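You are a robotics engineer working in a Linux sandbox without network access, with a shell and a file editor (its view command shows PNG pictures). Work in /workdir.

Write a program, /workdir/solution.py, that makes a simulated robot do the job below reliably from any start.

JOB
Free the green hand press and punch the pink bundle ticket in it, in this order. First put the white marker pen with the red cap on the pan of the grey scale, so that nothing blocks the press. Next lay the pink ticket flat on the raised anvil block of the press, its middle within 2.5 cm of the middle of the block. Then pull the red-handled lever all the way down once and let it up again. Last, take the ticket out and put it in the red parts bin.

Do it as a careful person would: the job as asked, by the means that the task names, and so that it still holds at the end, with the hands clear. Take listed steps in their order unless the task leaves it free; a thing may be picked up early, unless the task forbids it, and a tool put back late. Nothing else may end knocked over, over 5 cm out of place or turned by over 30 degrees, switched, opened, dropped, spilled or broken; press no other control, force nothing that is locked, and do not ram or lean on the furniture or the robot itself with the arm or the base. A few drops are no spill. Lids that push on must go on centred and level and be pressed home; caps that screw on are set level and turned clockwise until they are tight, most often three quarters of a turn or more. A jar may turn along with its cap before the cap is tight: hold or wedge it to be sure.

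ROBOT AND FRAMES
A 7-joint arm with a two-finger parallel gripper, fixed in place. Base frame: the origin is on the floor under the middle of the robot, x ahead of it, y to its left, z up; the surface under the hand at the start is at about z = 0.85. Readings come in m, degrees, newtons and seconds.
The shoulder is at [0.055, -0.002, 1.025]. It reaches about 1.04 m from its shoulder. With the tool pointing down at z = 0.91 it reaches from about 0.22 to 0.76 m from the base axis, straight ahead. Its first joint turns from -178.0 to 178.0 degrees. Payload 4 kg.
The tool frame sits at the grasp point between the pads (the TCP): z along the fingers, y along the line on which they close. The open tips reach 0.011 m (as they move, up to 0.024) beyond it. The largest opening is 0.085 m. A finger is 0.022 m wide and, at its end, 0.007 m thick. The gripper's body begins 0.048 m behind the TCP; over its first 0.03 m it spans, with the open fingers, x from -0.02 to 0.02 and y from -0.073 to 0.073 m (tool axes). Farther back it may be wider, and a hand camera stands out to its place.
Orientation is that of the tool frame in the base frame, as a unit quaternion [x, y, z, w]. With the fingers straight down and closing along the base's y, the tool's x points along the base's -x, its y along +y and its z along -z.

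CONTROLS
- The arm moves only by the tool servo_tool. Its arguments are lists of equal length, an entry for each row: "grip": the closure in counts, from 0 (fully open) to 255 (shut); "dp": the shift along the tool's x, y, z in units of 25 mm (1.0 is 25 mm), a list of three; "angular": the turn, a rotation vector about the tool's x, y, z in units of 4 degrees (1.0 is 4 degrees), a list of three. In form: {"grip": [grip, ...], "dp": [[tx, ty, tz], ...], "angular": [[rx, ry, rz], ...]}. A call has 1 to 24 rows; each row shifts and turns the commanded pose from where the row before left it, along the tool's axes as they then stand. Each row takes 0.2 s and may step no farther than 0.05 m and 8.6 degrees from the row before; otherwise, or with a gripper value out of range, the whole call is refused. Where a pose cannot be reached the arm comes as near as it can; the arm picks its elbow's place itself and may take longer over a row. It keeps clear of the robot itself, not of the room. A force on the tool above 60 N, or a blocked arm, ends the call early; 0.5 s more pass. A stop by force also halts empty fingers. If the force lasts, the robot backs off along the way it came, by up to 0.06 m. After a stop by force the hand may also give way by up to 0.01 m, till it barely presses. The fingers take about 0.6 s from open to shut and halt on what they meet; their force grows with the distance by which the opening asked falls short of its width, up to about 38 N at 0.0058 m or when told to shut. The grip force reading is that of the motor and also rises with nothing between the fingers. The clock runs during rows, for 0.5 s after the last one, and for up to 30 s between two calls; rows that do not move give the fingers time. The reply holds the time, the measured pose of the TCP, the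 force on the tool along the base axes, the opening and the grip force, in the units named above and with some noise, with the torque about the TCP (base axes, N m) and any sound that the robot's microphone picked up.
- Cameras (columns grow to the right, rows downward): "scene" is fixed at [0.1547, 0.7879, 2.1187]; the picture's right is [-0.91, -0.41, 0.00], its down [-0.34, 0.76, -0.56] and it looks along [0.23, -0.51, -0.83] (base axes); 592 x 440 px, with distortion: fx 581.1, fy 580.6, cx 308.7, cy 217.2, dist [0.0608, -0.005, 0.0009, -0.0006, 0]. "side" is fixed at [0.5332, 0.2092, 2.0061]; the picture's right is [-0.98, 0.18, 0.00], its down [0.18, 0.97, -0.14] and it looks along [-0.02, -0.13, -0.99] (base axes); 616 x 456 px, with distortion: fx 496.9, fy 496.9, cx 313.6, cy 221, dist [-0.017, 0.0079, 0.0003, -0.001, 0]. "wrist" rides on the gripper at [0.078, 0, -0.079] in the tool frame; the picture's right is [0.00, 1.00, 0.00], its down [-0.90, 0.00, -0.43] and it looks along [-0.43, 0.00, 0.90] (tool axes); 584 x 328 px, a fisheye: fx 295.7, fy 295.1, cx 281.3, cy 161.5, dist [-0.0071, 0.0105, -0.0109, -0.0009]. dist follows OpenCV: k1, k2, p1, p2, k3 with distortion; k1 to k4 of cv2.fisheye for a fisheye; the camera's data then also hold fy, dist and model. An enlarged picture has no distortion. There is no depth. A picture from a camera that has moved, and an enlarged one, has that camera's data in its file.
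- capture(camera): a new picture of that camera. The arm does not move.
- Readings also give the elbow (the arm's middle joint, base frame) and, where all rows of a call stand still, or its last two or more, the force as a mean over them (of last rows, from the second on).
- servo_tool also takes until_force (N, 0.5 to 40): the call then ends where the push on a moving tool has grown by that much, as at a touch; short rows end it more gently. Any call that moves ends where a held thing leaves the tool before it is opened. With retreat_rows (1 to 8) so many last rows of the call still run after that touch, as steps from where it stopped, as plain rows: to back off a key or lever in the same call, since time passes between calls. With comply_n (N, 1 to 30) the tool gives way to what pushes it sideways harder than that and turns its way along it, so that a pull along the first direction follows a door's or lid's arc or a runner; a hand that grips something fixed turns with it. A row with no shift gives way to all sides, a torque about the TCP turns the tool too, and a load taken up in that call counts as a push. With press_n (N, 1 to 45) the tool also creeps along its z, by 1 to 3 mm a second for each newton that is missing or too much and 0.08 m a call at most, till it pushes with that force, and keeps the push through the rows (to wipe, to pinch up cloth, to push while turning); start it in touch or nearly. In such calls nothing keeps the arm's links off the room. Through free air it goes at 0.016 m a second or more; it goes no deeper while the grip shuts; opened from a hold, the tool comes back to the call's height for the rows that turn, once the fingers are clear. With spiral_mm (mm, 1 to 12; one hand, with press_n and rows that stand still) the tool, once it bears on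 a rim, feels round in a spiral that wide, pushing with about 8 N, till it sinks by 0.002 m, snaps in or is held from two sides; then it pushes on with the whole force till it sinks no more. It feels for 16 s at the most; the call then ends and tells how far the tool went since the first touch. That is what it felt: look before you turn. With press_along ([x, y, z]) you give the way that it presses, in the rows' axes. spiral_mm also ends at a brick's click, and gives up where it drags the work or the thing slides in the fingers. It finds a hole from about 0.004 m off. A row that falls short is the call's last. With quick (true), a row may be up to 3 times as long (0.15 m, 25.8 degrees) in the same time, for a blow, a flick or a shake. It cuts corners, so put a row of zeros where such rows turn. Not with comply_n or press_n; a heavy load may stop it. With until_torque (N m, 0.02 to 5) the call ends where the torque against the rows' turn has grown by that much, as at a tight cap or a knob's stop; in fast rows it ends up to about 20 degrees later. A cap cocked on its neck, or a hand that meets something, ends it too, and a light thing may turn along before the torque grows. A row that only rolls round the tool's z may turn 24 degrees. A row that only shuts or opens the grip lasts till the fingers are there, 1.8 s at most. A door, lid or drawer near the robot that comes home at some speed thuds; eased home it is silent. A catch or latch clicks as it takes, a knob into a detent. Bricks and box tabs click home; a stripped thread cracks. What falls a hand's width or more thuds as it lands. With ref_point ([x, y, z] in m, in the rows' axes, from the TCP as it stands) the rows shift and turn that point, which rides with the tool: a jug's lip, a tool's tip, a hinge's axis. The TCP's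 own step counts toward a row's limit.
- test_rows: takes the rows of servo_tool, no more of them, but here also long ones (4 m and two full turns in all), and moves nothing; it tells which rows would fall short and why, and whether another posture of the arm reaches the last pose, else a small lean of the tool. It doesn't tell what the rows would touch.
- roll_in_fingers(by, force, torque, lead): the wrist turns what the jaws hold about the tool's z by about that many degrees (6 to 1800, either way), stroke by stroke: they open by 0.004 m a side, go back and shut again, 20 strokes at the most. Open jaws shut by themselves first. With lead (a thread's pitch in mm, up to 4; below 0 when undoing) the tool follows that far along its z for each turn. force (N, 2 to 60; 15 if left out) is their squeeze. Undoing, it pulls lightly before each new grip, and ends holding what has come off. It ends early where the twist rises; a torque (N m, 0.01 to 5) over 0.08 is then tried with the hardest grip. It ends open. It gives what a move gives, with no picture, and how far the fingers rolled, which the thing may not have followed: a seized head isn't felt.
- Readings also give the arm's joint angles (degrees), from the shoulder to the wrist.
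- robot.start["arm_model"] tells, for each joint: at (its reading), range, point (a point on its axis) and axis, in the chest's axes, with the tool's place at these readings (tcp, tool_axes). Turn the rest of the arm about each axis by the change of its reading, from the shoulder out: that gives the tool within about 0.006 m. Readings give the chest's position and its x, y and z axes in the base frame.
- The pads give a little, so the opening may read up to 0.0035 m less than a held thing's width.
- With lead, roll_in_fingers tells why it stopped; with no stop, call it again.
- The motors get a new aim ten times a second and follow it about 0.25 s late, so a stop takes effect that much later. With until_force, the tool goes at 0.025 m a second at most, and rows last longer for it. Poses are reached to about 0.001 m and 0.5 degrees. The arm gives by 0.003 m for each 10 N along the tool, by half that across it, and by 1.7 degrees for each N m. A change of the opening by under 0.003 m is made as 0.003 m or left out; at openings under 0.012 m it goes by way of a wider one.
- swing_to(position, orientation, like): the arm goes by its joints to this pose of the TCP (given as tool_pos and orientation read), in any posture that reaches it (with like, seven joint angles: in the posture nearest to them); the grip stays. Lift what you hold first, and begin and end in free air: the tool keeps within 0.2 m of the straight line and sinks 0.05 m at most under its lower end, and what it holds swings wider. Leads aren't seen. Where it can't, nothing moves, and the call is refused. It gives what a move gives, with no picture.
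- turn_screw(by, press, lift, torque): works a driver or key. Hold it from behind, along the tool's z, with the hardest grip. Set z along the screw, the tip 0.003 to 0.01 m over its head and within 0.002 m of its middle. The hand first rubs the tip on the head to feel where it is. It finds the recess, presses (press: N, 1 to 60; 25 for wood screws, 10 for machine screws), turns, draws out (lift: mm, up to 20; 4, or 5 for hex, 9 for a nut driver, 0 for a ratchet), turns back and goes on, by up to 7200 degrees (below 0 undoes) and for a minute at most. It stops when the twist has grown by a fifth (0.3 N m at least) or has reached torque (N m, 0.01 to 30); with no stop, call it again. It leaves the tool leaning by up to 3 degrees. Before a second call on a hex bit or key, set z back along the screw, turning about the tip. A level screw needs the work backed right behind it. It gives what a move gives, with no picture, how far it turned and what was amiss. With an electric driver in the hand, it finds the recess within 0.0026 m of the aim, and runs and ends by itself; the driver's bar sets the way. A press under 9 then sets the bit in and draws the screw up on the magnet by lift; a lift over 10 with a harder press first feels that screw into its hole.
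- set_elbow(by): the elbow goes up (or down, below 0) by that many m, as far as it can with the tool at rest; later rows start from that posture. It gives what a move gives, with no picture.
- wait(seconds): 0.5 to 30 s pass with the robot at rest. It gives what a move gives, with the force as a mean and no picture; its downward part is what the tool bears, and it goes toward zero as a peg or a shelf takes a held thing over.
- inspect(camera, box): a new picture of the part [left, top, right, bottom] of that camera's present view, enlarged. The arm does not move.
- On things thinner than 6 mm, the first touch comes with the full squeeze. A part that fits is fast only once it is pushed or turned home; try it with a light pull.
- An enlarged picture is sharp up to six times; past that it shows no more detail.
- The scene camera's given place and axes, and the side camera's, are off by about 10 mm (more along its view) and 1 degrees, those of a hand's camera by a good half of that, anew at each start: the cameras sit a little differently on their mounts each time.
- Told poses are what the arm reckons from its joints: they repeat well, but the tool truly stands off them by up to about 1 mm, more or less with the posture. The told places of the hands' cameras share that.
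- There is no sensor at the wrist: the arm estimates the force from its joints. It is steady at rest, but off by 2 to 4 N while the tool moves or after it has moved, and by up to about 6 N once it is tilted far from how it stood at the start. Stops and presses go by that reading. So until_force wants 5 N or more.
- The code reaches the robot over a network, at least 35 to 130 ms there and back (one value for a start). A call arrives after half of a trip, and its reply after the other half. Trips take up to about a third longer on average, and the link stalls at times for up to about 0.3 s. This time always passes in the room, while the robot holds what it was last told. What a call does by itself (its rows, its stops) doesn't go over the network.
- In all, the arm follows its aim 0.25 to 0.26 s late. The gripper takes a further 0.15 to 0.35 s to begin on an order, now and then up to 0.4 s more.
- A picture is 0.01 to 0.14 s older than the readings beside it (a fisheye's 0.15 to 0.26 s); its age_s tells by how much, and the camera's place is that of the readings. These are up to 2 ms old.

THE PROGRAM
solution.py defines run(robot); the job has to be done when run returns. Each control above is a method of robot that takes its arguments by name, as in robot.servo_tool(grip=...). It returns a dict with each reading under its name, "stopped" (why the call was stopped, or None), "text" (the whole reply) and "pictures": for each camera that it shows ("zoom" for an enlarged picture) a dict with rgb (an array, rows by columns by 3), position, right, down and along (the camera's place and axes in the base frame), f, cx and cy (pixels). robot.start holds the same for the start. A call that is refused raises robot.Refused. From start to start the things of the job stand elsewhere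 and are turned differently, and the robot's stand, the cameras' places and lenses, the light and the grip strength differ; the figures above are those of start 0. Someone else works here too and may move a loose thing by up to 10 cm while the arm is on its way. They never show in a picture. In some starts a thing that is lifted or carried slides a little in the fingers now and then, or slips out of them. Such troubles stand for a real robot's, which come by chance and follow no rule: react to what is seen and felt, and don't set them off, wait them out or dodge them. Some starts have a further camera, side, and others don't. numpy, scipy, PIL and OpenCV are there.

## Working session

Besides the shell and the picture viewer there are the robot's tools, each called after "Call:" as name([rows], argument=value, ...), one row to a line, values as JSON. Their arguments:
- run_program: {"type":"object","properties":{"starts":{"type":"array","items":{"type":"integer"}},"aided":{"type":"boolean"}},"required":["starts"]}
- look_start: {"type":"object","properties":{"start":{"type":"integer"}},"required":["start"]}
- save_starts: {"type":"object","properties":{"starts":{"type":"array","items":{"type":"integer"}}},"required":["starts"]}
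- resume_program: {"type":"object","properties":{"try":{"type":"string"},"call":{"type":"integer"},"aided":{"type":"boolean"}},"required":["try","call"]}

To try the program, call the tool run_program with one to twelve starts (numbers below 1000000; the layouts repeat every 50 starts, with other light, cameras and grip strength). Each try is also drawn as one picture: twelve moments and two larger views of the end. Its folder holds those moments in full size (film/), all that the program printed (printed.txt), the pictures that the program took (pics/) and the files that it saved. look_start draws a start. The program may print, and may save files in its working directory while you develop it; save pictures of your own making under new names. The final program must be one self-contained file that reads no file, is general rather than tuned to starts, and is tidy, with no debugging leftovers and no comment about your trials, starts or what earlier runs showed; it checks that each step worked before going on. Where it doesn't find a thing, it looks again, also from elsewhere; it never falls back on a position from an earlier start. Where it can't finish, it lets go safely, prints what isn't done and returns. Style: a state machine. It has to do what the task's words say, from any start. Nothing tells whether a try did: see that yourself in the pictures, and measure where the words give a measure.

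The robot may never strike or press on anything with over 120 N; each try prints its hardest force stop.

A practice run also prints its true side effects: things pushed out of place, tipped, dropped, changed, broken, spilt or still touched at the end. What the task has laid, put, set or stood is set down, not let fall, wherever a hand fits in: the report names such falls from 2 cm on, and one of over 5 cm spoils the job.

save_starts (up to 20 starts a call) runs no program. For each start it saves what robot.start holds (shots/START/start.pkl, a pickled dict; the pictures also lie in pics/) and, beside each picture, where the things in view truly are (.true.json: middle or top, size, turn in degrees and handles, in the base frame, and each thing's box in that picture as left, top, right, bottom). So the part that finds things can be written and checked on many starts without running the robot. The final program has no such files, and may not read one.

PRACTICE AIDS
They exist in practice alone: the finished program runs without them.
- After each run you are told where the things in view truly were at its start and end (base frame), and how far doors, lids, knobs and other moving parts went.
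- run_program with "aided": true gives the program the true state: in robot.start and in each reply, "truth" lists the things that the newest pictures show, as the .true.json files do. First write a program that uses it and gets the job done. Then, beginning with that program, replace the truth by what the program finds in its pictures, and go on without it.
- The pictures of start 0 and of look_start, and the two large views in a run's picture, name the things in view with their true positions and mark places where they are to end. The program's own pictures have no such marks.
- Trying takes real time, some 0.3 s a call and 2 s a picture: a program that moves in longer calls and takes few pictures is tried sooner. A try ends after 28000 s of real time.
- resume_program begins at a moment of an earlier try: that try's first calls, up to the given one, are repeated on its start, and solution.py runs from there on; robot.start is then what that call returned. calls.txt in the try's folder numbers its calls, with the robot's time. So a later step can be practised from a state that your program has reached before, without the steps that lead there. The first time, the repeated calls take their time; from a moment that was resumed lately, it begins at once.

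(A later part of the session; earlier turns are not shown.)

```bash
cd /workdir; cut -c1-170 runs/022_start27/log.txt | sed -n 20,143p
```

```text
   find bin shown 1.0 matched 0.816 at [  69 -411    0] yaw 0 tilt 0 ERR [-0.7  0.4  0.   0.4] cpu 0.1
STATE pick_pen call 17 t 34.1
   begin 22 54 of 72 q [  8  47  -3  48  27  88 133] cpu 0.8
  pic 23 #29 wrist t 49.2 pen [-17  -1  57] 1/13 | ticket [-255 -176    1] 90/0
   fit pen shown 1.0 matched 0.764 at [-20   1  55] yaw -180 tilt 13 ERR [-3.2  1.7 -1.8 -0.3]
   touch 25 False left 0.6 F [1.5 1.1 2.6]
   closed 26 0.017
STATE place_pen call 28 DROP
   begin 30 7 of 8 q [  2  18  -6 122  72  32  71] cpu 0.4
TROUBLE deliberate drop at [ -94.2 -114.4] 0.09 10
STATE recover call 31 t 64.7
STATE find_pen call 32 t 66.1
   begin 35 5 of 104 q [-19   9   2  97 -12  51  26] cpu 0.4
  pic 36 #43 wrist t 74.0 pen [ -94 -110    9] -2/18 | ticket [-255 -176    1] 90/0
   find pen shown 1.0 matched 0.958 at [ -93 -107   13] yaw 179 tilt 15 ERR [0.8 2.1 4.1 1. ] cpu 0.6
   find scale NONE cpu 0.2
   begin 37 29 of 96 q [-12  -3  -3 117   4  29  10] cpu 0.2
  pic 38 #46 wrist t 76.5 pen [ -94 -110    9] -2/18 | ticket [-255 -176    1] 90/0
   find pen shown 1.0 matched 0.958 at [ -95 -107    9] yaw 178 tilt 3 ERR [-1.2  2.2  0.3  0.7] cpu 0.2
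   fit pen shown 1.0 matched 0.931 at [ -95 -107    9] yaw 178 tilt 0 ERR [-1.1  2.1  0.   0.6]
STATE pick_pen call 38 t 76.5
   begin 40 33 of 72 q [-10  34   6  76  -3  70 -30] cpu 0.2
  pic 41 #50 wrist t 81.3 pen [ -94 -110    9] -2/18 | ticket [-255 -176    1] 90/0
   fit pen shown 1.0 matched 0.722 at [ -95 -108    9] yaw 178 tilt 0 ERR [-1.2  1.   0.   0.3]
   touch 43 False left 0.8 F [-1.   1.  -0.1]
   closed 44 0.017
STATE place_pen call 46 DROP
   begin 48 2 of 8 q [ -2  13   7 108  15  48 -55] cpu 0.4
TROUBLE deliberate drop at [-165.4 -180.9] 0.11 17
STATE recover call 49 t 93.2
STATE find_pen call 50 t 94.8
   begin 52 4 of 104 q [  2   0   4 107  21  56 -52] cpu 0.2
  pic 53 #63 wrist t 98.3 pen [-178 -255    9] -11/54 | ticket [-255 -176    1] 90/0
   find pen shown 1.0 matched 0.944 at [-177 -253   13] yaw 166 tilt 12 ERR [ 1.2  1.6  3.8 -2.5] cpu 0.6
   begin 54 4 of 104 q [ -2  -9   9 112  18  56 -41] cpu 0.2
  pic 55 #66 wrist t 100.5 pen [-178 -255    9] -11/54 | ticket [-255 -176    1] 90/0
   find pen shown 1.0 matched 0.958 at [-178 -255   10] yaw 169 tilt 8 ERR [0.6 0.  1.2 0.3] cpu 0.7
   find scale shown 0.921 matched 0.966 at [-166 -359    0] yaw 0 tilt 0 ERR [0.1 0.9 0.  0.4] cpu 0.2
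   begin 56 4 of 96 q [ -8   7  20  92   1  71 -18] cpu 0.2
  pic 57 #69 wrist t 103.0 pen [-178 -255    9] -11/54 | ticket [-255 -176    1] 90/0
   find pen shown 1.0 matched 0.868 at [-179 -254    9] yaw 169 tilt 2 ERR [-1.1  0.4 -0.3  0.6] cpu 0.8
   fit pen shown 1.0 matched 0.889 at [-179 -254    9] yaw 169 tilt 0 ERR [-0.9  0.5  0.   0.5]
STATE pick_pen call 57 t 103.0
   begin 59 33 of 72 q [-12  17  17 104  -6  60 -24] cpu 0.2
  pic 60 #73 wrist t 107.3 pen [-178 -255    9] -11/54 | ticket [-255 -176    1] 90/0
   fit pen shown 1.0 matched 0.778 at [-179 -255    9] yaw 169 tilt 0 ERR [-0.8 -0.4  0.  -0. ]
   touch 62 True left 12.0 F [ 0.1 -0.1  1. ]
TROUBLE pick_pen the fingers did not get the pen
STATE recover call 63 t 112.1
STATE find_pen call 65 t 115.5
   begin 67 4 of 104 q [-22  -9  -8 113  15  54 -37] cpu 0.2
  pic 68 #82 wrist t 119.3 pen [-179 -255    8] -9/54 | ticket [-255 -171    1] 90/0
   find pen shown 1.0 matched 0.972 at [-179 -255    6] yaw 171 tilt 4 ERR [ 0.2 -0.1 -1.8  0. ] cpu 0.5
   find scale shown 0.921 matched 0.966 at [-166 -358    0] yaw 0 tilt 0 ERR [-0.4  1.3  0.   0.5] cpu 0.2
   begin 69 4 of 96 q [-25   7  -1  93   4  70 -22] cpu 0.2
  pic 70 #85 wrist t 121.5 pen [-179 -255    8] -9/54 | ticket [-255 -171    1] 90/0
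   find pen shown 1.0 matched 0.91 at [-179 -255    9] yaw 171 tilt 3 ERR [-0.3  0.2  1.2 -0.1] cpu 0.2
   fit pen shown 1.0 matched 0.903 at [-179 -255    9] yaw 171 tilt 0 ERR [-0.4  0.2  1.  -0. ]
STATE pick_pen call 70 t 121.5
   begin 72 33 of 72 q [-25  17   1 104   0  59 -28] cpu 0.2
  pic 73 #89 wrist t 125.3 pen [-179 -255    8] -9/54 | ticket [-255 -171    1] 90/0
   fit pen shown 1.0 matched 0.778 at [-180 -256    9] yaw 171 tilt 0 ERR [-0.9 -0.6  1.  -0.1]
   touch 75 True left 12.1 F [-0.6  1.2  1.4]
TROUBLE pick_pen the fingers did not get the pen
STATE recover call 76 t 130.0
STATE find_pen call 78 t 133.0
   begin 80 4 of 104 q [-13  -9   0 113  16  55 -39] cpu 0.2
  pic 81 #98 wrist t 136.5 pen [-178 -253    8] -9/36 | ticket [-255 -171    1] 90/0
   find pen shown 1.0 matched 0.903 at [-178 -253   10] yaw 171 tilt 8 ERR [ 0.2  0.6  2.1 -0.1] cpu 0.5
   find scale shown 0.921 matched 0.983 at [-166 -358    0] yaw 0 tilt 0 ERR [-0.1  1.4  0.   0.7] cpu 0.1
   begin 82 4 of 96 q [-17   8   8  92   3  71 -21] cpu 0.2
  pic 83 #101 wrist t 138.8 pen [-178 -253    8] -9/36 | ticket [-255 -171    1] 90/0
   find pen shown 1.0 matched 0.875 at [-179 -253    9] yaw 171 tilt 3 ERR [-1.4  0.3  1.1  0.1] cpu 0.6
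   fit pen shown 1.0 matched 0.868 at [-179 -253    9] yaw 171 tilt 0 ERR [-1.3  0.3  1.   0. ]
STATE pick_pen call 83 t 138.8
   begin 85 33 of 72 q [-18  17   9 104  -3  60 -26] cpu 0.2
  pic 86 #105 wrist t 142.8 pen [-178 -253    8] -9/36 | ticket [-255 -171    1] 90/0
   fit pen shown 1.0 matched 0.708 at [-180 -253    9] yaw 170 tilt 0 ERR [-2.   0.4  1.  -0.6]
   touch 89 True left 12.3 F [-0.7  0.2  0.4]
TROUBLE pick_pen the fingers did not get the pen
STATE recover call 90 t 148.6
STATE find_pen call 92 t 151.8
   begin 94 4 of 104 q [ -8  -9   3 113  18  55 -42] cpu 0.2
  pic 95 #115 wrist t 155.4 pen [-177 -251    9] -7/18 | ticket [-255 -171    1] 91/0
   find pen shown 1.0 matched 0.889 at [-178 -251    9] yaw 172 tilt 8 ERR [-0.6  0.5  0.2 -0.5] cpu 1.6
   find scale shown 0.913 matched 0.974 at [-167 -358    0] yaw 0 tilt 0 ERR [-0.7  1.2  0.   0.5] cpu 0.2
   begin 96 4 of 96 q [-13   7  12  92   2  71 -20] cpu 0.2
  pic 97 #118 wrist t 158.8 pen [-177 -251    9] -7/18 | ticket [-255 -171    1] 91/0
   find pen shown 1.0 matched 0.868 at [-179 -250    8] yaw 172 tilt 2 ERR [-2.1  1.1 -1.1 -0.4] cpu 0.6
   fit pen shown 1.0 matched 0.889 at [-179 -250    9] yaw 172 tilt 0 ERR [-1.9  1.   0.  -0.4]
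STATE pick_pen call 97 t 158.8
   begin 99 33 of 72 q [-15  17  13 104  -4  60 -23] cpu 0.2
  pic 100 #122 wrist t 162.7 pen [-177 -251    9] -7/18 | ticket [-255 -171    1] 91/0
   fit pen shown 1.0 matched 0.653 at [-179 -251    9] yaw 172 tilt 0 ERR [-1.4  0.1  0.  -0.6]
   touch 102 True left 11.8 F [-0.3  0.1  0.8]
TROUBLE pick_pen the fingers did not get the pen
STATE recover call 103 t 167.5
STATE find_pen call 105 t 170.9
   begin 107 4 of 104 q [-11  -8   0 113  17  55 -41] cpu 0.2
  pic 108 #131 wrist t 174.5 pen [-177 -251    9] -7/18 | ticket [-255 -171    1] 91/0
   find pen shown 1.0 matched 0.917 at [-179 -250    4] yaw 173 tilt 3 ERR [-1.6  0.6 -4.7  0.1] cpu 1.1
   find scale shown 0.913 matched 0.983 at [-167 -358    0] yaw 0 tilt 0 ERR [-0.6  1.7  0.   0.7] cpu 0.2
   begin 109 4 of 96 q [-16   8   9  93   3  70 -21] cpu 0.2
  pic 110 #134 wrist t 177.4 pen [-177 -251    9] -7/18 | ticket [-255 -171    1] 91/0
   find pen shown 1.0 matched 0.854 at [-179 -250    7] yaw 173 tilt 2 ERR [-1.7  0.7 -2.2  0.1] cpu 0.7
   fit pen shown 1.0 matched 0.889 at [-179 -250    9] yaw 173 tilt 0 ERR [-1.6  0.8  0.   0.1]
STATE pick_pen call 110 t 177.4
   begin 112 33 of 72 q [-18  17   9 104  -3  60 -24] cpu 0.2
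  pic 113 #138 wrist t 181.6 pen [-177 -251    9] -7/18 | ticket [-255 -171    1] 91/0
   fit pen shown 1.0 matched 0.583 at [-178 -251    9] yaw 172 tilt 0 ERR [-0.7 -0.1  0.  -0.2]
   touch 115 True left 12.3 F [-1.5 -0.5  0.1]
TROUBLE pick_pen the fingers did not get the pen
STATE recover call 116 t 186.3
STATE find_pen call 118 t 189.7
   begin 120 4 of 104 q [-14  -8  -3 113  16  55 -40] cpu 0.2
  pic 121 #147 wrist t 193.3 pen [-179 -258    8] -6/54 | ticket [-255 -171    1] 91/0
   find pen shown 1.0 matched 0.986 at [-177 -258   12] yaw 173 tilt 13 ERR [ 1.7  0.9  3.8 -0.6] cpu 0.5
   find scale shown 0.921 matched 0.974 at [-166 -358    0] yaw 0 tilt 0 ERR [0.1 1.6 0.  0.5] cpu 0.2
   begin 122 4 of 96 q [-19   7   6  92   3  71 -20] cpu 0.2
  pic 123 #150 wrist t 195.5 pen [-179 -258    8] -6/54 | ticket [-255 -171    1] 91/0
   find pen shown 1.0 matched 0.903 at [-179 -257    7] yaw 173 tilt 1 ERR [-0.4  1.1 -1.4 -0.5] cpu 0.2
   fit pen shown 1.0 matched 0.924 at [-179 -257    9] yaw 173 tilt 0 ERR [-0.3  1.1  1.  -0.5]
STATE give_up call 123 t 195.5
END t 195.5 calls 123 cpu 22 False False False
```

```bash
cd /workdir; cat src/30_sight.py
```

```text
# ---------------------------------------------------------------- pictures

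def ramp(value, no, yes):
    """Runs from -1 at `no` to 1 at `yes`."""
    return np.clip(2 * (value - no) / (yes - no) - 1, -1, 1)


def all_of(*scores):
    return np.minimum.reduce(scores)


class Picture:
    """A picture as colour scores (1 for yes, -1 for no, NaN where hidden), with its camera."""

    def __init__(self, data, camera, casts, hiding_balls=()):
        """`casts` gathers the camera's colour cast, as the bench's wood shows it in each picture."""
        self.camera = camera
        self.fisheye = data.get("model") == "fisheye"
        self.focal = np.array([data["f"], data.get("fy", data["f"])])
        self.centre = np.array([data["cx"], data["cy"]])
        self.distortion = np.array(data.get("dist", np.zeros(5)))
        rgb = cv2.GaussianBlur(np.float32(data["rgb"]), (0, 0), 0.7)
        logs = np.log(rgb + 8)
        blue = logs[..., 2] - logs[..., 1]
        warm = logs[..., 0] - logs[..., 1] + 0.42 * blue  # on wood, alike in shade and glare
        lit = (np.abs(warm - 0.1) < 0.15) & (rgb[..., 0] > 60)
        yellowest = np.percentile(blue[lit], 3) if lit.mean() > 0.2 else 0
        if yellowest < -0.2:
            sample = warm[lit & (blue < yellowest + 0.08)]
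            casts.append((np.median(sample) - 0.085, 0.8 * (yellowest + 0.38)))
        cast = np.float32(np.median(casts or [(0, 0)], axis=0))
        burnt = rgb[..., 0] > 248
        burnt_wood = np.clip(-10 * blue, 0, 1)
        warm, blue = warm - cast[0], blue - cast[1]
        wood = all_of(ramp(np.abs(warm - 0.085), 0.11, 0.03), ramp(blue, 0.06, -0.04))
        pink = all_of(ramp(warm, 0.0, 0.08), ramp(blue - 0.2 * np.minimum(warm, 0.3), -0.07, 0.07))
        self.scores = {
            "green": all_of(ramp(warm, 0.02, -0.18), ramp(blue, 0.14, 0.02)),
            "grey": all_of(ramp(np.abs(warm + 0.02), 0.1, 0.02), ramp(blue, -0.2, -0.05)),
            "red": all_of(ramp(warm, 0.15, 0.55), ramp(blue, 0.14, 0.04)),
            "pink": np.maximum(pink, 0.6 * ramp(rgb[..., ::2].min(axis=2), 225, 250) - 0.4),
            "wood": np.where(burnt & (warm < 0.085), burnt_wood, wood)}
        hidden = np.uint8(rgb.max(axis=2) < 5)
        for *centre, radius in hiding_balls:
            size = self.focal[0] * (radius + 0.004) / np.linalg.norm(centre - camera[:3, 3])
            pixel = self.project(np.array(centre))
            if np.abs(pixel).max() < 2000:
                cv2.circle(hidden, np.round(pixel).astype(int).tolist(), int(1.1 * size), 1, -1)
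        for score in self.scores.values():
            score[hidden > 0] = np.nan

    def project(self, points, camera=None):
        x, y, z = np.moveaxis(carry(inv(self.camera if camera is None else camera), points), -1, 0)
        k = self.distortion
        if self.fisheye:
            radius = np.hypot(x, y) + 1e-9
            angle = np.arctan2(radius, z)
            bend = np.polyval([*k[::-1], 1], np.minimum(angle, 1.3) ** 2)
            plane = np.stack([x, y], -1) * (angle * bend / radius)[..., None]
        else:
            x, y = x / np.maximum(z, 1e-3), y / np.maximum(z, 1e-3)
            square = np.minimum(x * x + y * y, 1)
            bend = np.polyval([k[4], k[1], k[0], 1], square) + 2 * (k[2] * y + k[3] * x)
            plane = np.stack([x * bend + k[3] * square, y * bend + k[2] * square], -1)
        return plane * self.focal + self.centre

    def sample(self, colour, pixels):
        """The colour's score at a two-dimensional array of pixels."""
        return cv2.remap(self.scores[colour], np.float32(np.clip(pixels, -9, 9999)), None,
                         cv2.INTER_LINEAR, borderValue=np.nan)


# ---------------------------------------------------------------- finding things by their shapes

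def corners(block, rounding=0.0):
    """Corner points of a block whose upright edges may be rounded."""
    low, high = np.array(block)
    arc = np.radians(np.linspace(0, 90, 5 if rounding else 1))
    inset = rounding * (1 - np.column_stack([np.cos(arc), np.sin(arc)]))
    ring = np.vstack([(low + high)[:2] / 2 + sign * ((high - low)[:2] / 2 - inset)
                      for sign in product((-1, 1), (-1, 1))])
    return np.array([(*point, z) for point in ring for z in (low[2], high[2])])


def pebble(block, radius):
    """Points at the corners of a block all of whose edges are rounded."""
    low, high = np.array(block)
    ball = unit([d for d in product((-1, 0, 1), repeat=3) if any(d)])
    return (corners((low + radius, high - radius))[:, None] + radius * ball).reshape(-1, 3)


def rod(block, radius):
    """Points round the two ends of a cylinder that is as long in x as the block."""
    return np.array([(x, radius * np.cos(a), radius * np.sin(a))
                     for x, *_ in block for a in np.radians(range(0, 360, 20))])


def patch(block, margin=0.0):
    """Points spread over a block's top or, with a margin, over a band that wide round it."""
    (x0, y0, _), (x1, y1, z) = block
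    x, y = np.meshgrid(np.arange(x0 - margin + 0.001, x1 + margin, 0.002),
                       np.arange(y0 - margin + 0.001, y1 + margin, 0.002))
    keep = ((x0 < x) & (x < x1) & (y0 < y) & (y < y1)) != (margin > 0)
    return np.column_stack([x[keep], y[keep], np.full(keep.sum(), z)])


# How far x, y, z and the turns about them may be off a first guess.
LEVEL = 0.03, 0.03, 0, 0, 0, 10
ANY_WAY = 0.03, 0.03, 0.02, 15, 15, 10
MOUNT_PLAY = 0.004, 0.004, 0.008, 0.45, 0.45, 0.45

# The shares are those of the outline that can show, and of that part which lies on an edge.
Fit = namedtuple("Fit", "pose shown matched correction")


class Shape:
    """How a thing looks: the convex parts that have its colour, and coloured level patches.

    A patch is (colour, weight, points); a weight under zero means that the colour is absent.
    The patches look alike after a turn by `period`. The thing is sought in each of its `rests`:
    these are poses over a spot on the bench, each with the least score that its patches need.
    """

    def __init__(self, name, colour, parts, patches, cell, least_match, period=360,
                 rests=((np.eye(4), 0.3),), freedom=LEVEL):
        self.name, self.colour, self.parts, self.patches = name, colour, parts, patches
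        self.cell, self.least_match, self.period = cell, least_match, period
        self.rests, self.freedom = rests, freedom

    def find(self, pictures, around, radius):
        """The fit of the thing within `radius` of a point, or None if it is not there."""
        fits = []
        for rest, least_score in self.rests:
            spot, score = self.search(pictures, around, radius, rest)
            if score > least_score:
                guesses = [spot @ turn(Z, yaw) @ rest for yaw in range(0, 360, self.period)]
                fits += [self.fit(pictures, guess, self.freedom, 4 * self.cell) for guess in guesses]
            if any(fit.matched > 0.9 and self.convinces(fit) for fit in fits):
                break
        return max(filter(self.convinces, fits), key=lambda fit: fit.matched, default=None)

    def lying(self, pictures, pose, tilt, height):
        """The pose fitted anew as level, if it is within that tilt and height of a level rest."""
        for rest, _ in self.rests:
            guess = level(*pose[:2, 3], yaw_of(pose)) @ rest
            if tilt_of(rest) < 1 and tilt_of(pose) < tilt and gap(guess, pose)[0] < height:
                return self.fit(pictures, guess, LEVEL).pose
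        return None

    def convinces(self, fit):
        return fit.shown > 0.3 and fit.matched > self.least_match

    def search(self, pictures, around, radius, rest):
        """The level pose on the bench near a point that suits the patches best, and its score."""
        pad = int(max(np.hypot(*points.T[:2]).max() for *_, points in self.patches) / self.cell) + 2
        reach = int(radius / self.cell) + pad
        cells = np.moveaxis(np.indices((2 * reach + 1,) * 2) - reach, 0, -1)
        grid = (*around[:2], BENCH_Z) + self.cell * np.dstack([cells, 0 * cells[..., 0]])
        layers = []
        for colour, _, points in self.patches:
            height = carry(rest, points)[:, 2].mean()
            seen = [p.sample(colour, p.project(grid + height * Z)) for p in pictures]
            layers.append(np.nansum(seen, axis=0) / len(pictures))
        within = np.hypot(*cells.T) <= reach - pad
        edges = (np.arange(-pad, pad + 2) - 0.5) * self.cell
        pose, score = None, -np.inf
        for yaw in np.arange(0, self.period, 7.5):
            total = 0
            for layer, (_, weight, points) in zip(layers, self.patches):
                turned = carry(turn(Z, yaw) @ rest, points)
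                kernel = np.histogram2d(*turned.T[:2], [edges, edges])[0]
                total += cv2.filter2D(layer, -1, kernel * weight / len(points))
            total = np.where(within, total, -np.inf)
            if total.max() > score:
                place = grid[np.unravel_index(total.argmax(), total.shape)]
                pose, score = shift(place) @ turn(Z, yaw), total.max()
        return pose, score

    def outline(self, pose, eye):
        """Points of the silhouette as seen from above, and its direction at each of them."""
        def flatten(points):
            rays = carry(pose, points) - eye
            return rays[:, :2] / np.maximum(-rays[:, 2:], 0.01)

        hulls = [ConvexHull(flatten(part)) for part in self.parts]
        points, directions = [], []
        for part, hull in zip(self.parts, hulls):
            ring = part[hull.vertices]
            for a, b in zip(ring, np.roll(ring, -1, axis=0)):
                count = max(1, round(np.linalg.norm(b - a) / self.cell))
                points.append(a + np.outer(np.arange(count) + 0.5, b - a) / count)
                directions.append(np.tile(unit(b - a), (count, 1)))
        points, directions = np.vstack(points), np.vstack(directions)
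        flat = np.column_stack([flatten(points), np.ones(len(points))])
        outer = np.all([(flat @ hull.equations.T).max(axis=1) > -1e-6 for hull in hulls], axis=0)
        return points[outer], directions[outer]

    def edges(self, picture, camera, pose, reach):
        """Pairs points of the outline with colour edges up to `reach` metres beside them.

        Gives the points, the outline's normals, where the edges are, and how many of how many
        points can show.
        """
        points, directions = self.outline(pose, camera[:3, 3])
        pixels = picture.project(carry(pose, points), camera)
        tangents = picture.project(carry(pose, points + 1e-4 * directions), camera) - pixels
        normals = unit(tangents[:, ::-1] * (-1, 1))
        span = max(3.0, reach * picture.focal[0] / np.linalg.norm(pose[:3, 3] - camera[:3, 3]))
        steps = np.arange(-span - 2, span + 2.1, 0.25)
        profiles = picture.sample(self.colour, pixels[:, None] + steps[:, None] * normals[:, None])
        drops = -10 * ndimage.gaussian_filter1d(profiles, 4, axis=1, order=1, truncate=2.5)
        shown = np.isfinite(drops[:, len(steps) // 2])
        drops = np.nan_to_num(drops)
        best = np.argmax(drops * (1 - 0.3 * (steps / span) ** 2), axis=1)
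        found = shown & (drops[np.arange(len(best)), best] > 0.5) & (np.abs(steps[best]) < span)
        targets = pixels + steps[best, None] * normals
        return points[found], normals[found], targets[found], shown.sum(), len(points)

    def fit(self, pictures, guess, freedom, reach=0.015, camera_freedom=np.zeros(6)):
        """Moves the guess till its outline lies on the pictures' edges.

        With a camera freedom the pictures' cameras are corrected too, all alike. Blur makes a
        coloured area look a little larger or smaller; that swell is fitted as well.
        """
        spread = np.array([*freedom, *camera_freedom, 1.0])
        free = spread > 0

        def unpack(scaled):
            values = np.zeros(len(spread))
            values[free] = scaled * spread[free]
            moved = shift(values[:3]) @ guess @ turn(values[3:6], 1)
            return moved, shift(values[6:9]) @ turn(values[9:12], 1), values[12]

        def misses(scaled, pairings):
            pose, correction, swell = unpack(scaled)
            return np.concatenate([
                np.sum((picture.project(carry(pose, points), picture.camera @ correction)
                        - targets) * normals, axis=1) + swell
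                for picture, (points, normals, targets, *_) in zip(pictures, pairings)])

        scaled = np.zeros(free.sum())
        for share, tolerance in ((1, 3), (0.6, 2), (0.3, 1), (0.15, 0.7), (0.15, 0.7)):
            pose, correction, _ = unpack(scaled)
            pairings = [self.edges(p, p.camera @ correction, pose, share * reach) for p in pictures]
            for _ in range(3):
                now = misses(scaled, pairings)
                slopes = np.column_stack([(misses(scaled + 1e-3 * step, pairings) - now) / 1e-3
                                          for step in np.eye(len(scaled))])
                weighted = slopes.T / (tolerance ** 2 + now ** 2) / 4
                scaled -= np.linalg.solve(weighted @ slopes + np.eye(len(scaled)),
                                          weighted @ now + scaled)
        pose, correction, _ = unpack(scaled)
        shown, total = np.sum([pairing[3:] for pairing in pairings], axis=0)
        matched = np.sum(np.abs(misses(scaled, pairings)) < 1.5)
        return Fit(pose, shown / total, matched / max(shown, 1), correction)


def bin_walls():
    """The bin's side walls, back wall and low front wall."""
    (x, y), z, t = BIN_HALF, BIN_HEIGHT, BIN_FLOOR
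    return [((-x, -y, 0), (x, t - y, z)), ((-x, y - t, 0), (x, y, z)),
            ((-x, -y, 0), (t - x, y, z)), ((x - t, -y, 0), (x, y, BIN_FRONT))]


ON_BENCH, ON_ANVIL = (shift((z + TICKET_THICKNESS / 2) * Z) for z in (0, ANVIL_TOP))
LEANING = [shift(half * np.sin(np.radians(tilt)) * Z) @ turn(axis, tilt)
           for half, axis in zip(TICKET_HALF, (Y, X)) for tilt in (30, 55)]
WEDGED = shift((ANVIL_TOP + 0.017) * Z) @ turn(Y, -13)
PRESS = Shape(
    "press", "green", [pebble(block, 0.004) for block in (PRESS_BASE, PRESS_ANVIL, *PRESS_CHEEKS)],
    [("green", 1, patch(PRESS_BASE)), ("green", -0.5, patch(PRESS_BASE, 0.015))],
    cell=0.005, least_match=0.45, period=180)
SCALE = Shape(
    "scale", "grey", [corners(SCALE_TOP, 0.0135)],
    [("grey", 0.6, patch(SCALE_TOP)), ("grey", -0.6, patch(SCALE_TOP, 0.015)),
     ("green", 0.3, patch(SCALE_DISPLAY))],
    cell=0.006, least_match=0.6)
BIN = Shape(
    "bin", "red", [corners(block) for block in (BIN_BOTTOM, *bin_walls())],
    [("red", 0.4, patch(BIN_BOTTOM)), ("red", 0.8, patch(BIN_BLOCK)),
     ("red", -0.2, patch(BIN_BLOCK, 0.02))],
    cell=0.008, least_match=0.6, period=180)
TICKET = Shape(
    "ticket", "pink", [corners(TICKET_BLOCK)],
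    [("pink", 1, patch(TICKET_BLOCK)), ("pink", -0.5, patch(TICKET_BLOCK, 0.012))],
    cell=0.004, least_match=0.5, period=180, freedom=ANY_WAY,
    rests=[(ON_BENCH, 0.4), (ON_ANVIL, 0.4), *((rest, 0.75) for rest in LEANING)])
PEN = Shape(
    "pen", "red", [rod(PEN_CAP, 0.009), rod(PEN_PLUG, 0.008)],
    [("red", 0.4, patch(PEN_CAP)), ("grey", 0.4, patch(PEN_BODY)), ("red", 0.3, patch(PEN_PLUG)),
     ("red", -0.2, patch(PEN_CAP, 0.008)), ("red", -0.2, patch(PEN_PLUG, 0.008))],
    cell=0.003, least_match=0.4, freedom=(0.02, 0.02, 0.02, 0, 15, 10),
    rests=[(shift((PAN_MIDDLE[2] + PEN_RADIUS) * Z), 0.3), (shift(PEN_RADIUS * Z), 0.3),
           (WEDGED, 0.3)])


class Eyes:
    """Takes pictures, and keeps what is known of the cameras."""

    def __init__(self, robot, arm):
        self.robot, self.arm = robot, arm
        pictures = robot.start["pictures"]
        self.fixed = sorted(set(pictures) - {"wrist"})
        self.mount = inv(arm.pose) @ self.camera_of(pictures["wrist"])
        self.correction = np.eye(4)
        self.casts = {name: [] for name in pictures}

    @staticmethod
    def camera_of(data):
        return frame(data["position"], data["along"], data["right"])

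    def take(self, name="wrist"):
        data = self.robot.capture(camera=name)["pictures"][name]
        camera, balls = self.camera_of(data), self.arm.balls()
        if name != "wrist":
            return Picture(data, camera, self.casts[name])
        balls = np.delete(balls, np.s_[len(finger_balls(0)):len(hand_balls(0))], axis=0)
        return Picture(data, camera @ self.correction, self.casts[name],
                       np.column_stack([carry(self.arm.pose, balls[:, :3]), balls[:, 3]]))

    def calibrate(self, pictures, press):
        """Fits the press and the way the hand's camera sits to pictures from several sides."""
        fit = PRESS.fit(pictures, press, LEVEL, 0.015, MOUNT_PLAY)
        if not PRESS.convinces(fit):
            raise Trouble("the pictures of the press do not agree")
        self.correction = self.correction @ fit.correction
        for picture in pictures:
            picture.camera = picture.camera @ fit.correction
        return fit.pose


# ---------------------------------------------------------------- the bench top

class Bench:
    """Map of the bench in the press frame: its edges, and where it is bare."""

    CELL, LOW, HIGH = 0.002, np.array([-0.5, -0.9]), np.array([0.4, 0.35])

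    def __init__(self, press, pictures):
        xs, ys = (np.arange(a, b, self.CELL) for a, b in zip(self.LOW, self.HIGH))
        self.cells = np.dstack(np.meshgrid(xs, ys, 0.0, indexing="ij"))
        self.press, self.points = press, carry(press, self.cells)
        self.bare = np.zeros(self.cells.shape[:2])
        wood = np.nansum([self._note(picture) for picture in pictures], axis=0)
        leftward = wood[(-0.28 < xs) & (xs < -0.07)].sum(axis=0) * (ys > 0)
        forward = wood[:, (-0.25 < ys) & (ys < 0.05)].sum(axis=1) * (xs < -0.1)
        self.left = ys[np.cumsum(leftward).argmax()] + self.CELL / 2
        self.front = xs[np.cumsum(forward).argmin()] + self.CELL / 2
        if not (0.06 < self.left < 0.3 and -0.48 < self.front < -0.2):
            raise Trouble("the bench's edges do not show")
        self.free = None
        self.update()

    def _note(self, picture):
        """Lets a picture vote on each cell; steep views and new ones count most."""
        pixels = picture.project(self.points)
        wood, grey, pink = (picture.sample(colour, pixels) for colour in ("wood", "grey", "pink"))
        steepness = unit(picture.camera[:3, 3] - self.points)[..., 2]
        weight = np.clip((steepness - 0.55) / 0.45, 0, 1) ** 2
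        ticket = (weight > 0) & ndimage.binary_dilation(pink > 0, iterations=2)
        wood[ticket | (weight == 0)] = np.nan
        vote = weight * (wood - 0.3 - np.maximum(grey, 0))
        self.bare = np.where(np.isnan(vote), self.bare + 1e-4 * ticket,
                             (1 - 0.2 * weight) * self.bare + vote)
        return wood

    def update(self, picture=None, ticket=None):
        """Takes in a further picture, and that nothing else stands where the ticket lies."""
        if picture:
            self._note(picture)
        if ticket is not None:
            self.bare[self._under(ticket, TICKET_BLOCK, 0.004)] = 1
        taken = (self.bare <= 0) & (self.inside(self.cells) > 0.008)
        taken = ndimage.binary_opening(taken, iterations=2) | self._under(self.press, PRESS_BASE)
        taken |= ndimage.binary_closing(taken, np.ones((3, 3)), iterations=7)
        self.free = self.CELL * (ndimage.distance_transform_edt(~taken)
                                 - ndimage.distance_transform_edt(taken) - 1)

    def _under(self, pose, block, margin=0.0):
        beyond = np.abs(carry(inv(pose), self.points) - np.mean(block, axis=0))
        return (beyond < np.ptp(block, axis=0) / 2 + margin)[..., :2].all(axis=-1)

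    def heights(self, known):
        """A map of heights: those of the known blocks, and a safe guess for other things."""
        heights = LOW_CLUTTER * (self.free < 0)
        for margin, merge in ((0.012, np.minimum), (0, np.maximum)):
            for pose, block in known:
                cells = self._under(pose, block, margin)
                heights[cells] = merge(heights[cells], block[1][2])
        return heights

    def read(self, chart, points, order=0):
        """A map's values at points of the press frame."""
        cells = np.moveaxis((points[..., None, :2] - self.LOW) / self.CELL, -1, 0)
        return ndimage.map_coordinates(chart, cells, order=order, mode="nearest")[..., 0]

    def distance(self, points):
        """Distance from the nearest thing that stands on the bench."""
        return self.read(self.free, points, order=1)

    def clearance(self, places):
        """Free distance round the ticket's outline at each place (x, y, yaw)."""
        cos, sin = np.cos(np.radians(places[..., 2])), np.sin(np.radians(places[..., 2]))
        outline = [(x, y) for x in (-1, 1) for y in np.linspace(-1, 1, 13)]
        outline += [(x, y) for y in (-1, 0, 1) for x in np.linspace(-0.75, 0.75, 7)]
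        least = np.inf
        for x, y in outline * TICKET_HALF:
            offset = np.stack([cos * x - sin * y, sin * x + cos * y], axis=-1)
            least = np.minimum(least, self.distance(places[..., :2] + offset))
        return least

    def inside(self, places):
        """Distance inward from the bench's left or front edge."""
        return np.minimum(self.left - places[..., 1], places[..., 0] - self.front)
```

```bash
cd /workdir; for s in 38 23 39; do echo == $s; grep -E "TROUBLE|touch|closed|fit pen|STATE|stop|sound" runs/022_start$s/log.txt | cut -c1-130 | sed -n '4,200p' | grep -v "STATE recover" | head -70; done
```

```text
== 38
   fit pen shown 1.0 matched 0.639 at [-17   0  56] yaw -179 tilt 12 ERR [ 0.6  3.5 -1.3 -0.1]
   touch 32 False left 0.4 F [-0.9  2.6  0.7]
   closed 33 0.017
STATE place_pen call 35 DROP
TROUBLE deliberate drop at [-130.8 -193.7] 0.14 -18
STATE find_pen call 39 t 78.5
   fit pen shown 1.0 matched 0.986 at [-151 -115    9] yaw -178 tilt 0 ERR [ 1.7  0.7  1.  -0.1]
STATE pick_pen call 46 t 87.1
   fit pen shown 1.0 matched 0.75 at [-153 -118    9] yaw -178 tilt 0 ERR [ 0.2 -1.3  1.  -0.2]
   touch 52 False left 0.8 F [1.7 2.7 1.9]
   closed 53 0.017
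STATE place_pen call 55 DROP
TROUBLE deliberate drop at [ -50.2 -201.7] 0.14 11
   sound 57 heard: thud
STATE find_pen call 58 t 106.9
   fit pen shown 1.0 matched 0.917 at [ -75 -255    9] yaw 171 tilt 0 ERR [1.2 1.1 0.  0.1]
STATE pick_pen call 64 t 113.6
   fit pen shown 1.0 matched 0.694 at [ -75 -254    9] yaw 171 tilt 0 ERR [ 0.8  1.3  0.  -0. ]
   touch 69 True left 13.6 F [-0.1  1.1 -0.4]
TROUBLE pick_pen the fingers did not get the pen
STATE find_pen call 72 t 124.5
   fit pen shown 1.0 matched 0.951 at [ -74 -255    9] yaw 171 tilt 0 ERR [1.5 1.1 0.  0. ]
STATE pick_pen call 77 t 130.8
   fit pen shown 1.0 matched 0.681 at [ -75 -253    9] yaw 171 tilt 0 ERR [0.7 2.5 0.  0.1]
   touch 82 True left 13.5 F [-0.6  1.7  0.6]
TROUBLE pick_pen the fingers did not get the pen
STATE find_pen call 85 t 141.4
   fit pen shown 1.0 matched 0.91 at [ -76 -265    9] yaw 170 tilt 0 ERR [ 1.1  0.5  1.  -0.7]
STATE pick_pen call 90 t 147.8
   fit pen shown 1.0 matched 0.806 at [ -77 -265    9] yaw 170 tilt 0 ERR [ 0.1  0.5  1.  -0.6]
   touch 95 True left 13.1 F [-1.8  0.7  0.2]
TROUBLE pick_pen the fingers did not get the pen
STATE find_pen call 98 t 158.4
   fit pen shown 1.0 matched 0.917 at [ -74 -252    9] yaw 171 tilt 0 ERR [ 1.7  0.4 -1.  -0.1]
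STATE pick_pen call 103 t 164.8
   fit pen shown 1.0 matched 0.792 at [ -75 -252    9] yaw 171 tilt 0 ERR [ 0.7  0.6 -1.  -0.1]
   touch 108 False left 0.3 F [1.  0.3 1.5]
   closed 109 0.017
STATE place_pen call 111 DROP
TROUBLE deliberate drop at [-155.7 -189.6] 0.1 19
STATE find_pen call 115 t 183.2
   fit pen shown 1.0 matched 0.729 at [-147 -183    9] yaw 149 tilt 0 ERR [-0.3  0.2 -3.  -0.1]
STATE pick_pen call 120 t 188.4
   fit pen shown 1.0 matched 0.778 at [-148 -183    9] yaw 149 tilt 0 ERR [-1.2 -0.8 -3.   0.2]
   touch 125 False left 0.1 F [-0.4  0.5  0.6]
   closed 126 0.016
STATE place_pen call 128 t 200.0
   touch 134 True left 12.0 F [-0.1  0.5  1.9]
STATE find_ticket (stop here)
== 23
   fit pen shown 1.0 matched 0.639 at [-18  -2  56] yaw -179 tilt 13 ERR [-0.3  0.1 -1.4  0.4]
   touch 32 False left 0.6 F [ 1.1 -2.2 -0.7]
   closed 33 0.017
STATE place_pen call 35 DROP
TROUBLE deliberate drop at once
STATE find_pen call 37 t 72.1
   fit pen shown 1.0 matched 0.91 at [-233    9    9] yaw -177 tilt 0 ERR [-1.6  0.6  1.   0.7]
STATE pick_pen call 47 t 91.1
   fit pen shown 1.0 matched 0.764 at [-233    8    9] yaw -177 tilt 0 ERR [-0.8 -0.   1.   0.5]
   touch 52 False left 0.6 F [-0.1 -0.9  1. ]
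   closed 53 0.017
STATE place_pen call 55 DROP
TROUBLE deliberate drop at [-136.2 -112.5] 0.12 9
   sound 57 heard: thud
STATE find_pen call 58 t 108.0
   fit pen shown 1.0 matched 0.944 at [-172 -243    9] yaw 161 tilt 0 ERR [-0.6  2.2  1.   0.5]
STATE pick_pen call 65 t 118.9
   fit pen shown 1.0 matched 0.806 at [-172 -243    9] yaw 161 tilt 0 ERR [-0.4  2.8  1.   0.4]
   touch 71 True left 6.6 F [ 0.5 -0.1  0.9]
   closed 72 0.015
   stop 76 stopped in row 1: the held thing left the tool; the commanded pose is now the measured one
   sound 76 heard: thud
TROUBLE pick_pen what the hand held slipped out of the fingers
STATE find_pen call 77 t 136.1
   fit pen shown 1.0 matched 0.917 at [-178 -252    9] yaw 169 tilt 0 ERR [-0.2  2.1 -1.   0.5]
STATE pick_pen call 82 t 143.1
   fit pen shown 1.0 matched 0.75 at [-179 -251    9] yaw 169 tilt 0 ERR [-0.9  2.8 -1.   0.4]
   touch 88 True left 12.7 F [0.8 0.4 1.5]
TROUBLE pick_pen the fingers did not get the pen
STATE find_pen call 91 t 157.7
   fit pen shown 1.0 matched 0.958 at [-175 -224    9] yaw 170 tilt 0 ERR [-1.4  0.9  1.   0.7]
STATE pick_pen call 96 t 165.9
   fit pen shown 1.0 matched 0.722 at [-174 -224    9] yaw 170 tilt 0 ERR [-0.7  0.9  1.   0.5]
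   touch 102 False left 0.6 F [-0.6 -0.2  0.1]
   closed 103 0.016
STATE place_pen call 105 DROP
STATE place_pen call 105 t 179.7
   touch 109 True left 12.1 F [ 0.2 -0.3 -0.2]
STATE find_ticket (stop here)
== 39
   fit pen shown 1.0 matched 0.708 at [-20   1  56] yaw -179 tilt 12 ERR [-1.5  2.9 -1.4 -0.2]
   touch 29 False left 0.7 F [-0.4 -1.   1.1]
   closed 30 0.016
STATE place_pen call 32 DROP
TROUBLE deliberate drop at [-151.2 -163. ] 0.15 -19
   sound 35 heard: thud
STATE find_pen call 36 t 71.7
   fit pen shown 1.0 matched 0.924 at [-190 -173    9] yaw -176 tilt 0 ERR [-2.3  3.  -1.  -0.2]
STATE pick_pen call 41 t 79.6
   fit pen shown 1.0 matched 0.847 at [-189 -173    9] yaw -176 tilt 0 ERR [-1.3  2.7 -1.   0.5]
   touch 46 False left 0.6 F [ 0.5 -1.1  0.8]
   closed 47 0.017
STATE place_pen call 49 DROP
TROUBLE deliberate drop at [-141.4 -283.1] 0.1 -19
STATE find_pen call 53 t 99.3
   fit pen shown 1.0 matched 0.875 at [-128 -280   27] yaw 84 tilt 0 ERR [-1.4 -1.2  1.   1. ]
STATE pick_pen call 58 t 106.5
   fit pen shown 1.0 matched 0.806 at [-128 -280   27] yaw 84 tilt 0 ERR [-1.4 -1.   1.   0.8]
   touch 63 False left 0.5 F [-0.4  0.5  0.1]
TROUBLE pick_pen the fingers did not get the pen
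STATE find_pen call 66 t 120.0
STATE find_ticket (stop here)
```

```bash
cd /workdir; tail -32 runs/022_start39/log.txt | cut -c1-150; tail -12 runs/022_start39/calls.txt | cut -c1-200; ls runs/022_start39/pics | tail -8
```

```text
   touch 46 False left 0.6 F [ 0.5 -1.1  0.8]
   closed 47 0.017
STATE place_pen call 49 DROP
   begin 51 6 of 8 q [-10   7   0 118 -23  54  95] cpu 0.4
TROUBLE deliberate drop at [-141.4 -283.1] 0.1 -19
STATE recover call 52 t 97.7
STATE find_pen call 53 t 99.3
   begin 55 5 of 104 q [-14 -10   3 115 -24  64  72] cpu 0.2
  pic 56 #66 wrist t 102.8 pen [-127 -282   26] -97/179 | ticket [-135   12    1] 90/0
   find pen shown 1.0 matched 0.972 at [-128 -280   26] yaw 84 tilt 5 ERR [-1.3 -1.2  0.2  1.3] cpu 0.7
   find scale shown 0.887 matched 0.945 at [-165 -358    0] yaw 0 tilt 0 ERR [0.5 2.2 0.  0.4] cpu 0.2
   begin 57 13 of 96 q [ -1  -1 -10  98  -4  72  37] cpu 0.2
  pic 58 #69 wrist t 106.5 pen [-127 -282   26] -97/179 | ticket [-135   12    1] 90/0
   find pen shown 1.0 matched 0.882 at [-128 -280   29] yaw 84 tilt 2 ERR [-1.6 -1.1  3.2  0.8] cpu 0.8
   fit pen shown 1.0 matched 0.875 at [-128 -280   27] yaw 84 tilt 0 ERR [-1.4 -1.2  1.   1. ]
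STATE pick_pen call 58 t 106.5
   begin 60 32 of 72 q [  1  12  -8 108   2  61  74] cpu 0.3
  pic 61 #73 wrist t 112.0 pen [-127 -282   26] -97/179 | ticket [-135   12    1] 90/0
   fit pen shown 1.0 matched 0.806 at [-128 -280   27] yaw 84 tilt 0 ERR [-1.4 -1.   1.   0.8]
   touch 63 False left 0.5 F [-0.4  0.5  0.1]
TROUBLE pick_pen the fingers did not get the pen
STATE recover call 64 t 117.0
STATE find_pen call 66 t 120.0
   begin 68 5 of 104 q [-16  -9   1 110 -24  68  68] cpu 0.3
  pic 69 #82 wrist t 123.7 pen [-164 -368   27] -98/179 | ticket [-135   12    1] 90/0
   find pen shown 1.0 matched 0.944 at [-165 -367   31] yaw 83 tilt 3 ERR [-1.  -0.5  4.2  0.6] cpu 2.2
   begin 70 5 of 104 q [-21  -9  14 109 -24  76  86] cpu 0.2
  pic 71 #85 wrist t 127.7 pen [-164 -368   27] -98/179 | ticket [-135   12    1] 90/0
   find pen shown 1.0 matched 0.917 at [-165 -366   25] yaw 82 tilt 1 ERR [-1.1 -1.1 -1.9  0.5] cpu 1.3
   find scale shown 1.0 matched 0.984 at [-165 -360    0] yaw 0 tilt 0 ERR [-0.1  0.8  0.   0.2] cpu 0.2
STATE find_ticket (stop here)
END t 127.7 calls 71 cpu 16 True False False
60 112.0 s swing_to
61 112.1 s capture
62 113.4 s servo_tool
63 115.4 s servo_tool
64 117.0 s servo_tool
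65 118.6 s servo_tool
66 120.0 s servo_tool
67 121.4 s servo_tool
68 123.7 s swing_to
69 123.8 s capture
70 127.7 s servo_tool
71 127.8 s capture
075_wrist.json
075_wrist.png
078_wrist.json
078_wrist.png
088_wrist.json
088_wrist.png
091_wrist.json
091_wrist.png
```

```bash
cd /workdir; for d in runs/01[2-9]* runs/02*; do awk -v d=$d '/^STATE/{s=$2} s=="pick_pen" && /touch/ && $3=="True"{print d, $0}' $d/log.txt 2>/dev/null; done | cut -c1-100 | head -30; cat dev/sum.py | head -40
```

```text
runs/022_start23    touch 71 True left 6.6 F [ 0.5 -0.1  0.9]
runs/022_start23    touch 88 True left 12.7 F [0.8 0.4 1.5]
runs/022_start27    touch 62 True left 12.0 F [ 0.1 -0.1  1. ]
runs/022_start27    touch 75 True left 12.1 F [-0.6  1.2  1.4]
runs/022_start27    touch 89 True left 12.3 F [-0.7  0.2  0.4]
runs/022_start27    touch 102 True left 11.8 F [-0.3  0.1  0.8]
runs/022_start27    touch 115 True left 12.3 F [-1.5 -0.5  0.1]
runs/022_start38    touch 69 True left 13.6 F [-0.1  1.1 -0.4]
runs/022_start38    touch 82 True left 13.5 F [-0.6  1.7  0.6]
runs/022_start38    touch 95 True left 13.1 F [-1.8  0.7  0.2]
import sys,glob,re,numpy as np
for d in sorted(glob.glob('/workdir/runs/%s_start*'%sys.argv[1]),key=lambda d:int(d.split('start')[-1])):
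    L=open(d+'/log.txt').read().split('\n'); ab=dict(find_press='fp',survey='sv',find_pen='fP',pick_pen='PK',place_pen='PL',find_ticket='fT',free_ticket='FREE',slide_ticket='SL',pinch_ticket='PI',lay_ticket='LAY',pull_lever='LV',bin_ticket='BIN',recover='REC',give_up='GIVEUP')
    seq=[]
    for l in L:
        if l.startswith('STATE'): seq.append(ab.get(l.split()[1],l.split()[1]))
        if l.startswith('   drag'): seq[-1]+='.'
        if ' NONE' in l: seq[-1]+='?'
    print(d.split('/')[-1],' '.join(seq),[l[4:] for l in L if l.startswith('END')])
    for l in L:
        if l.startswith(('TROUBLE','CRASH','   stop','   REFUSED','   sound')) or 'Error' in l: print('      ',l[:170])
```

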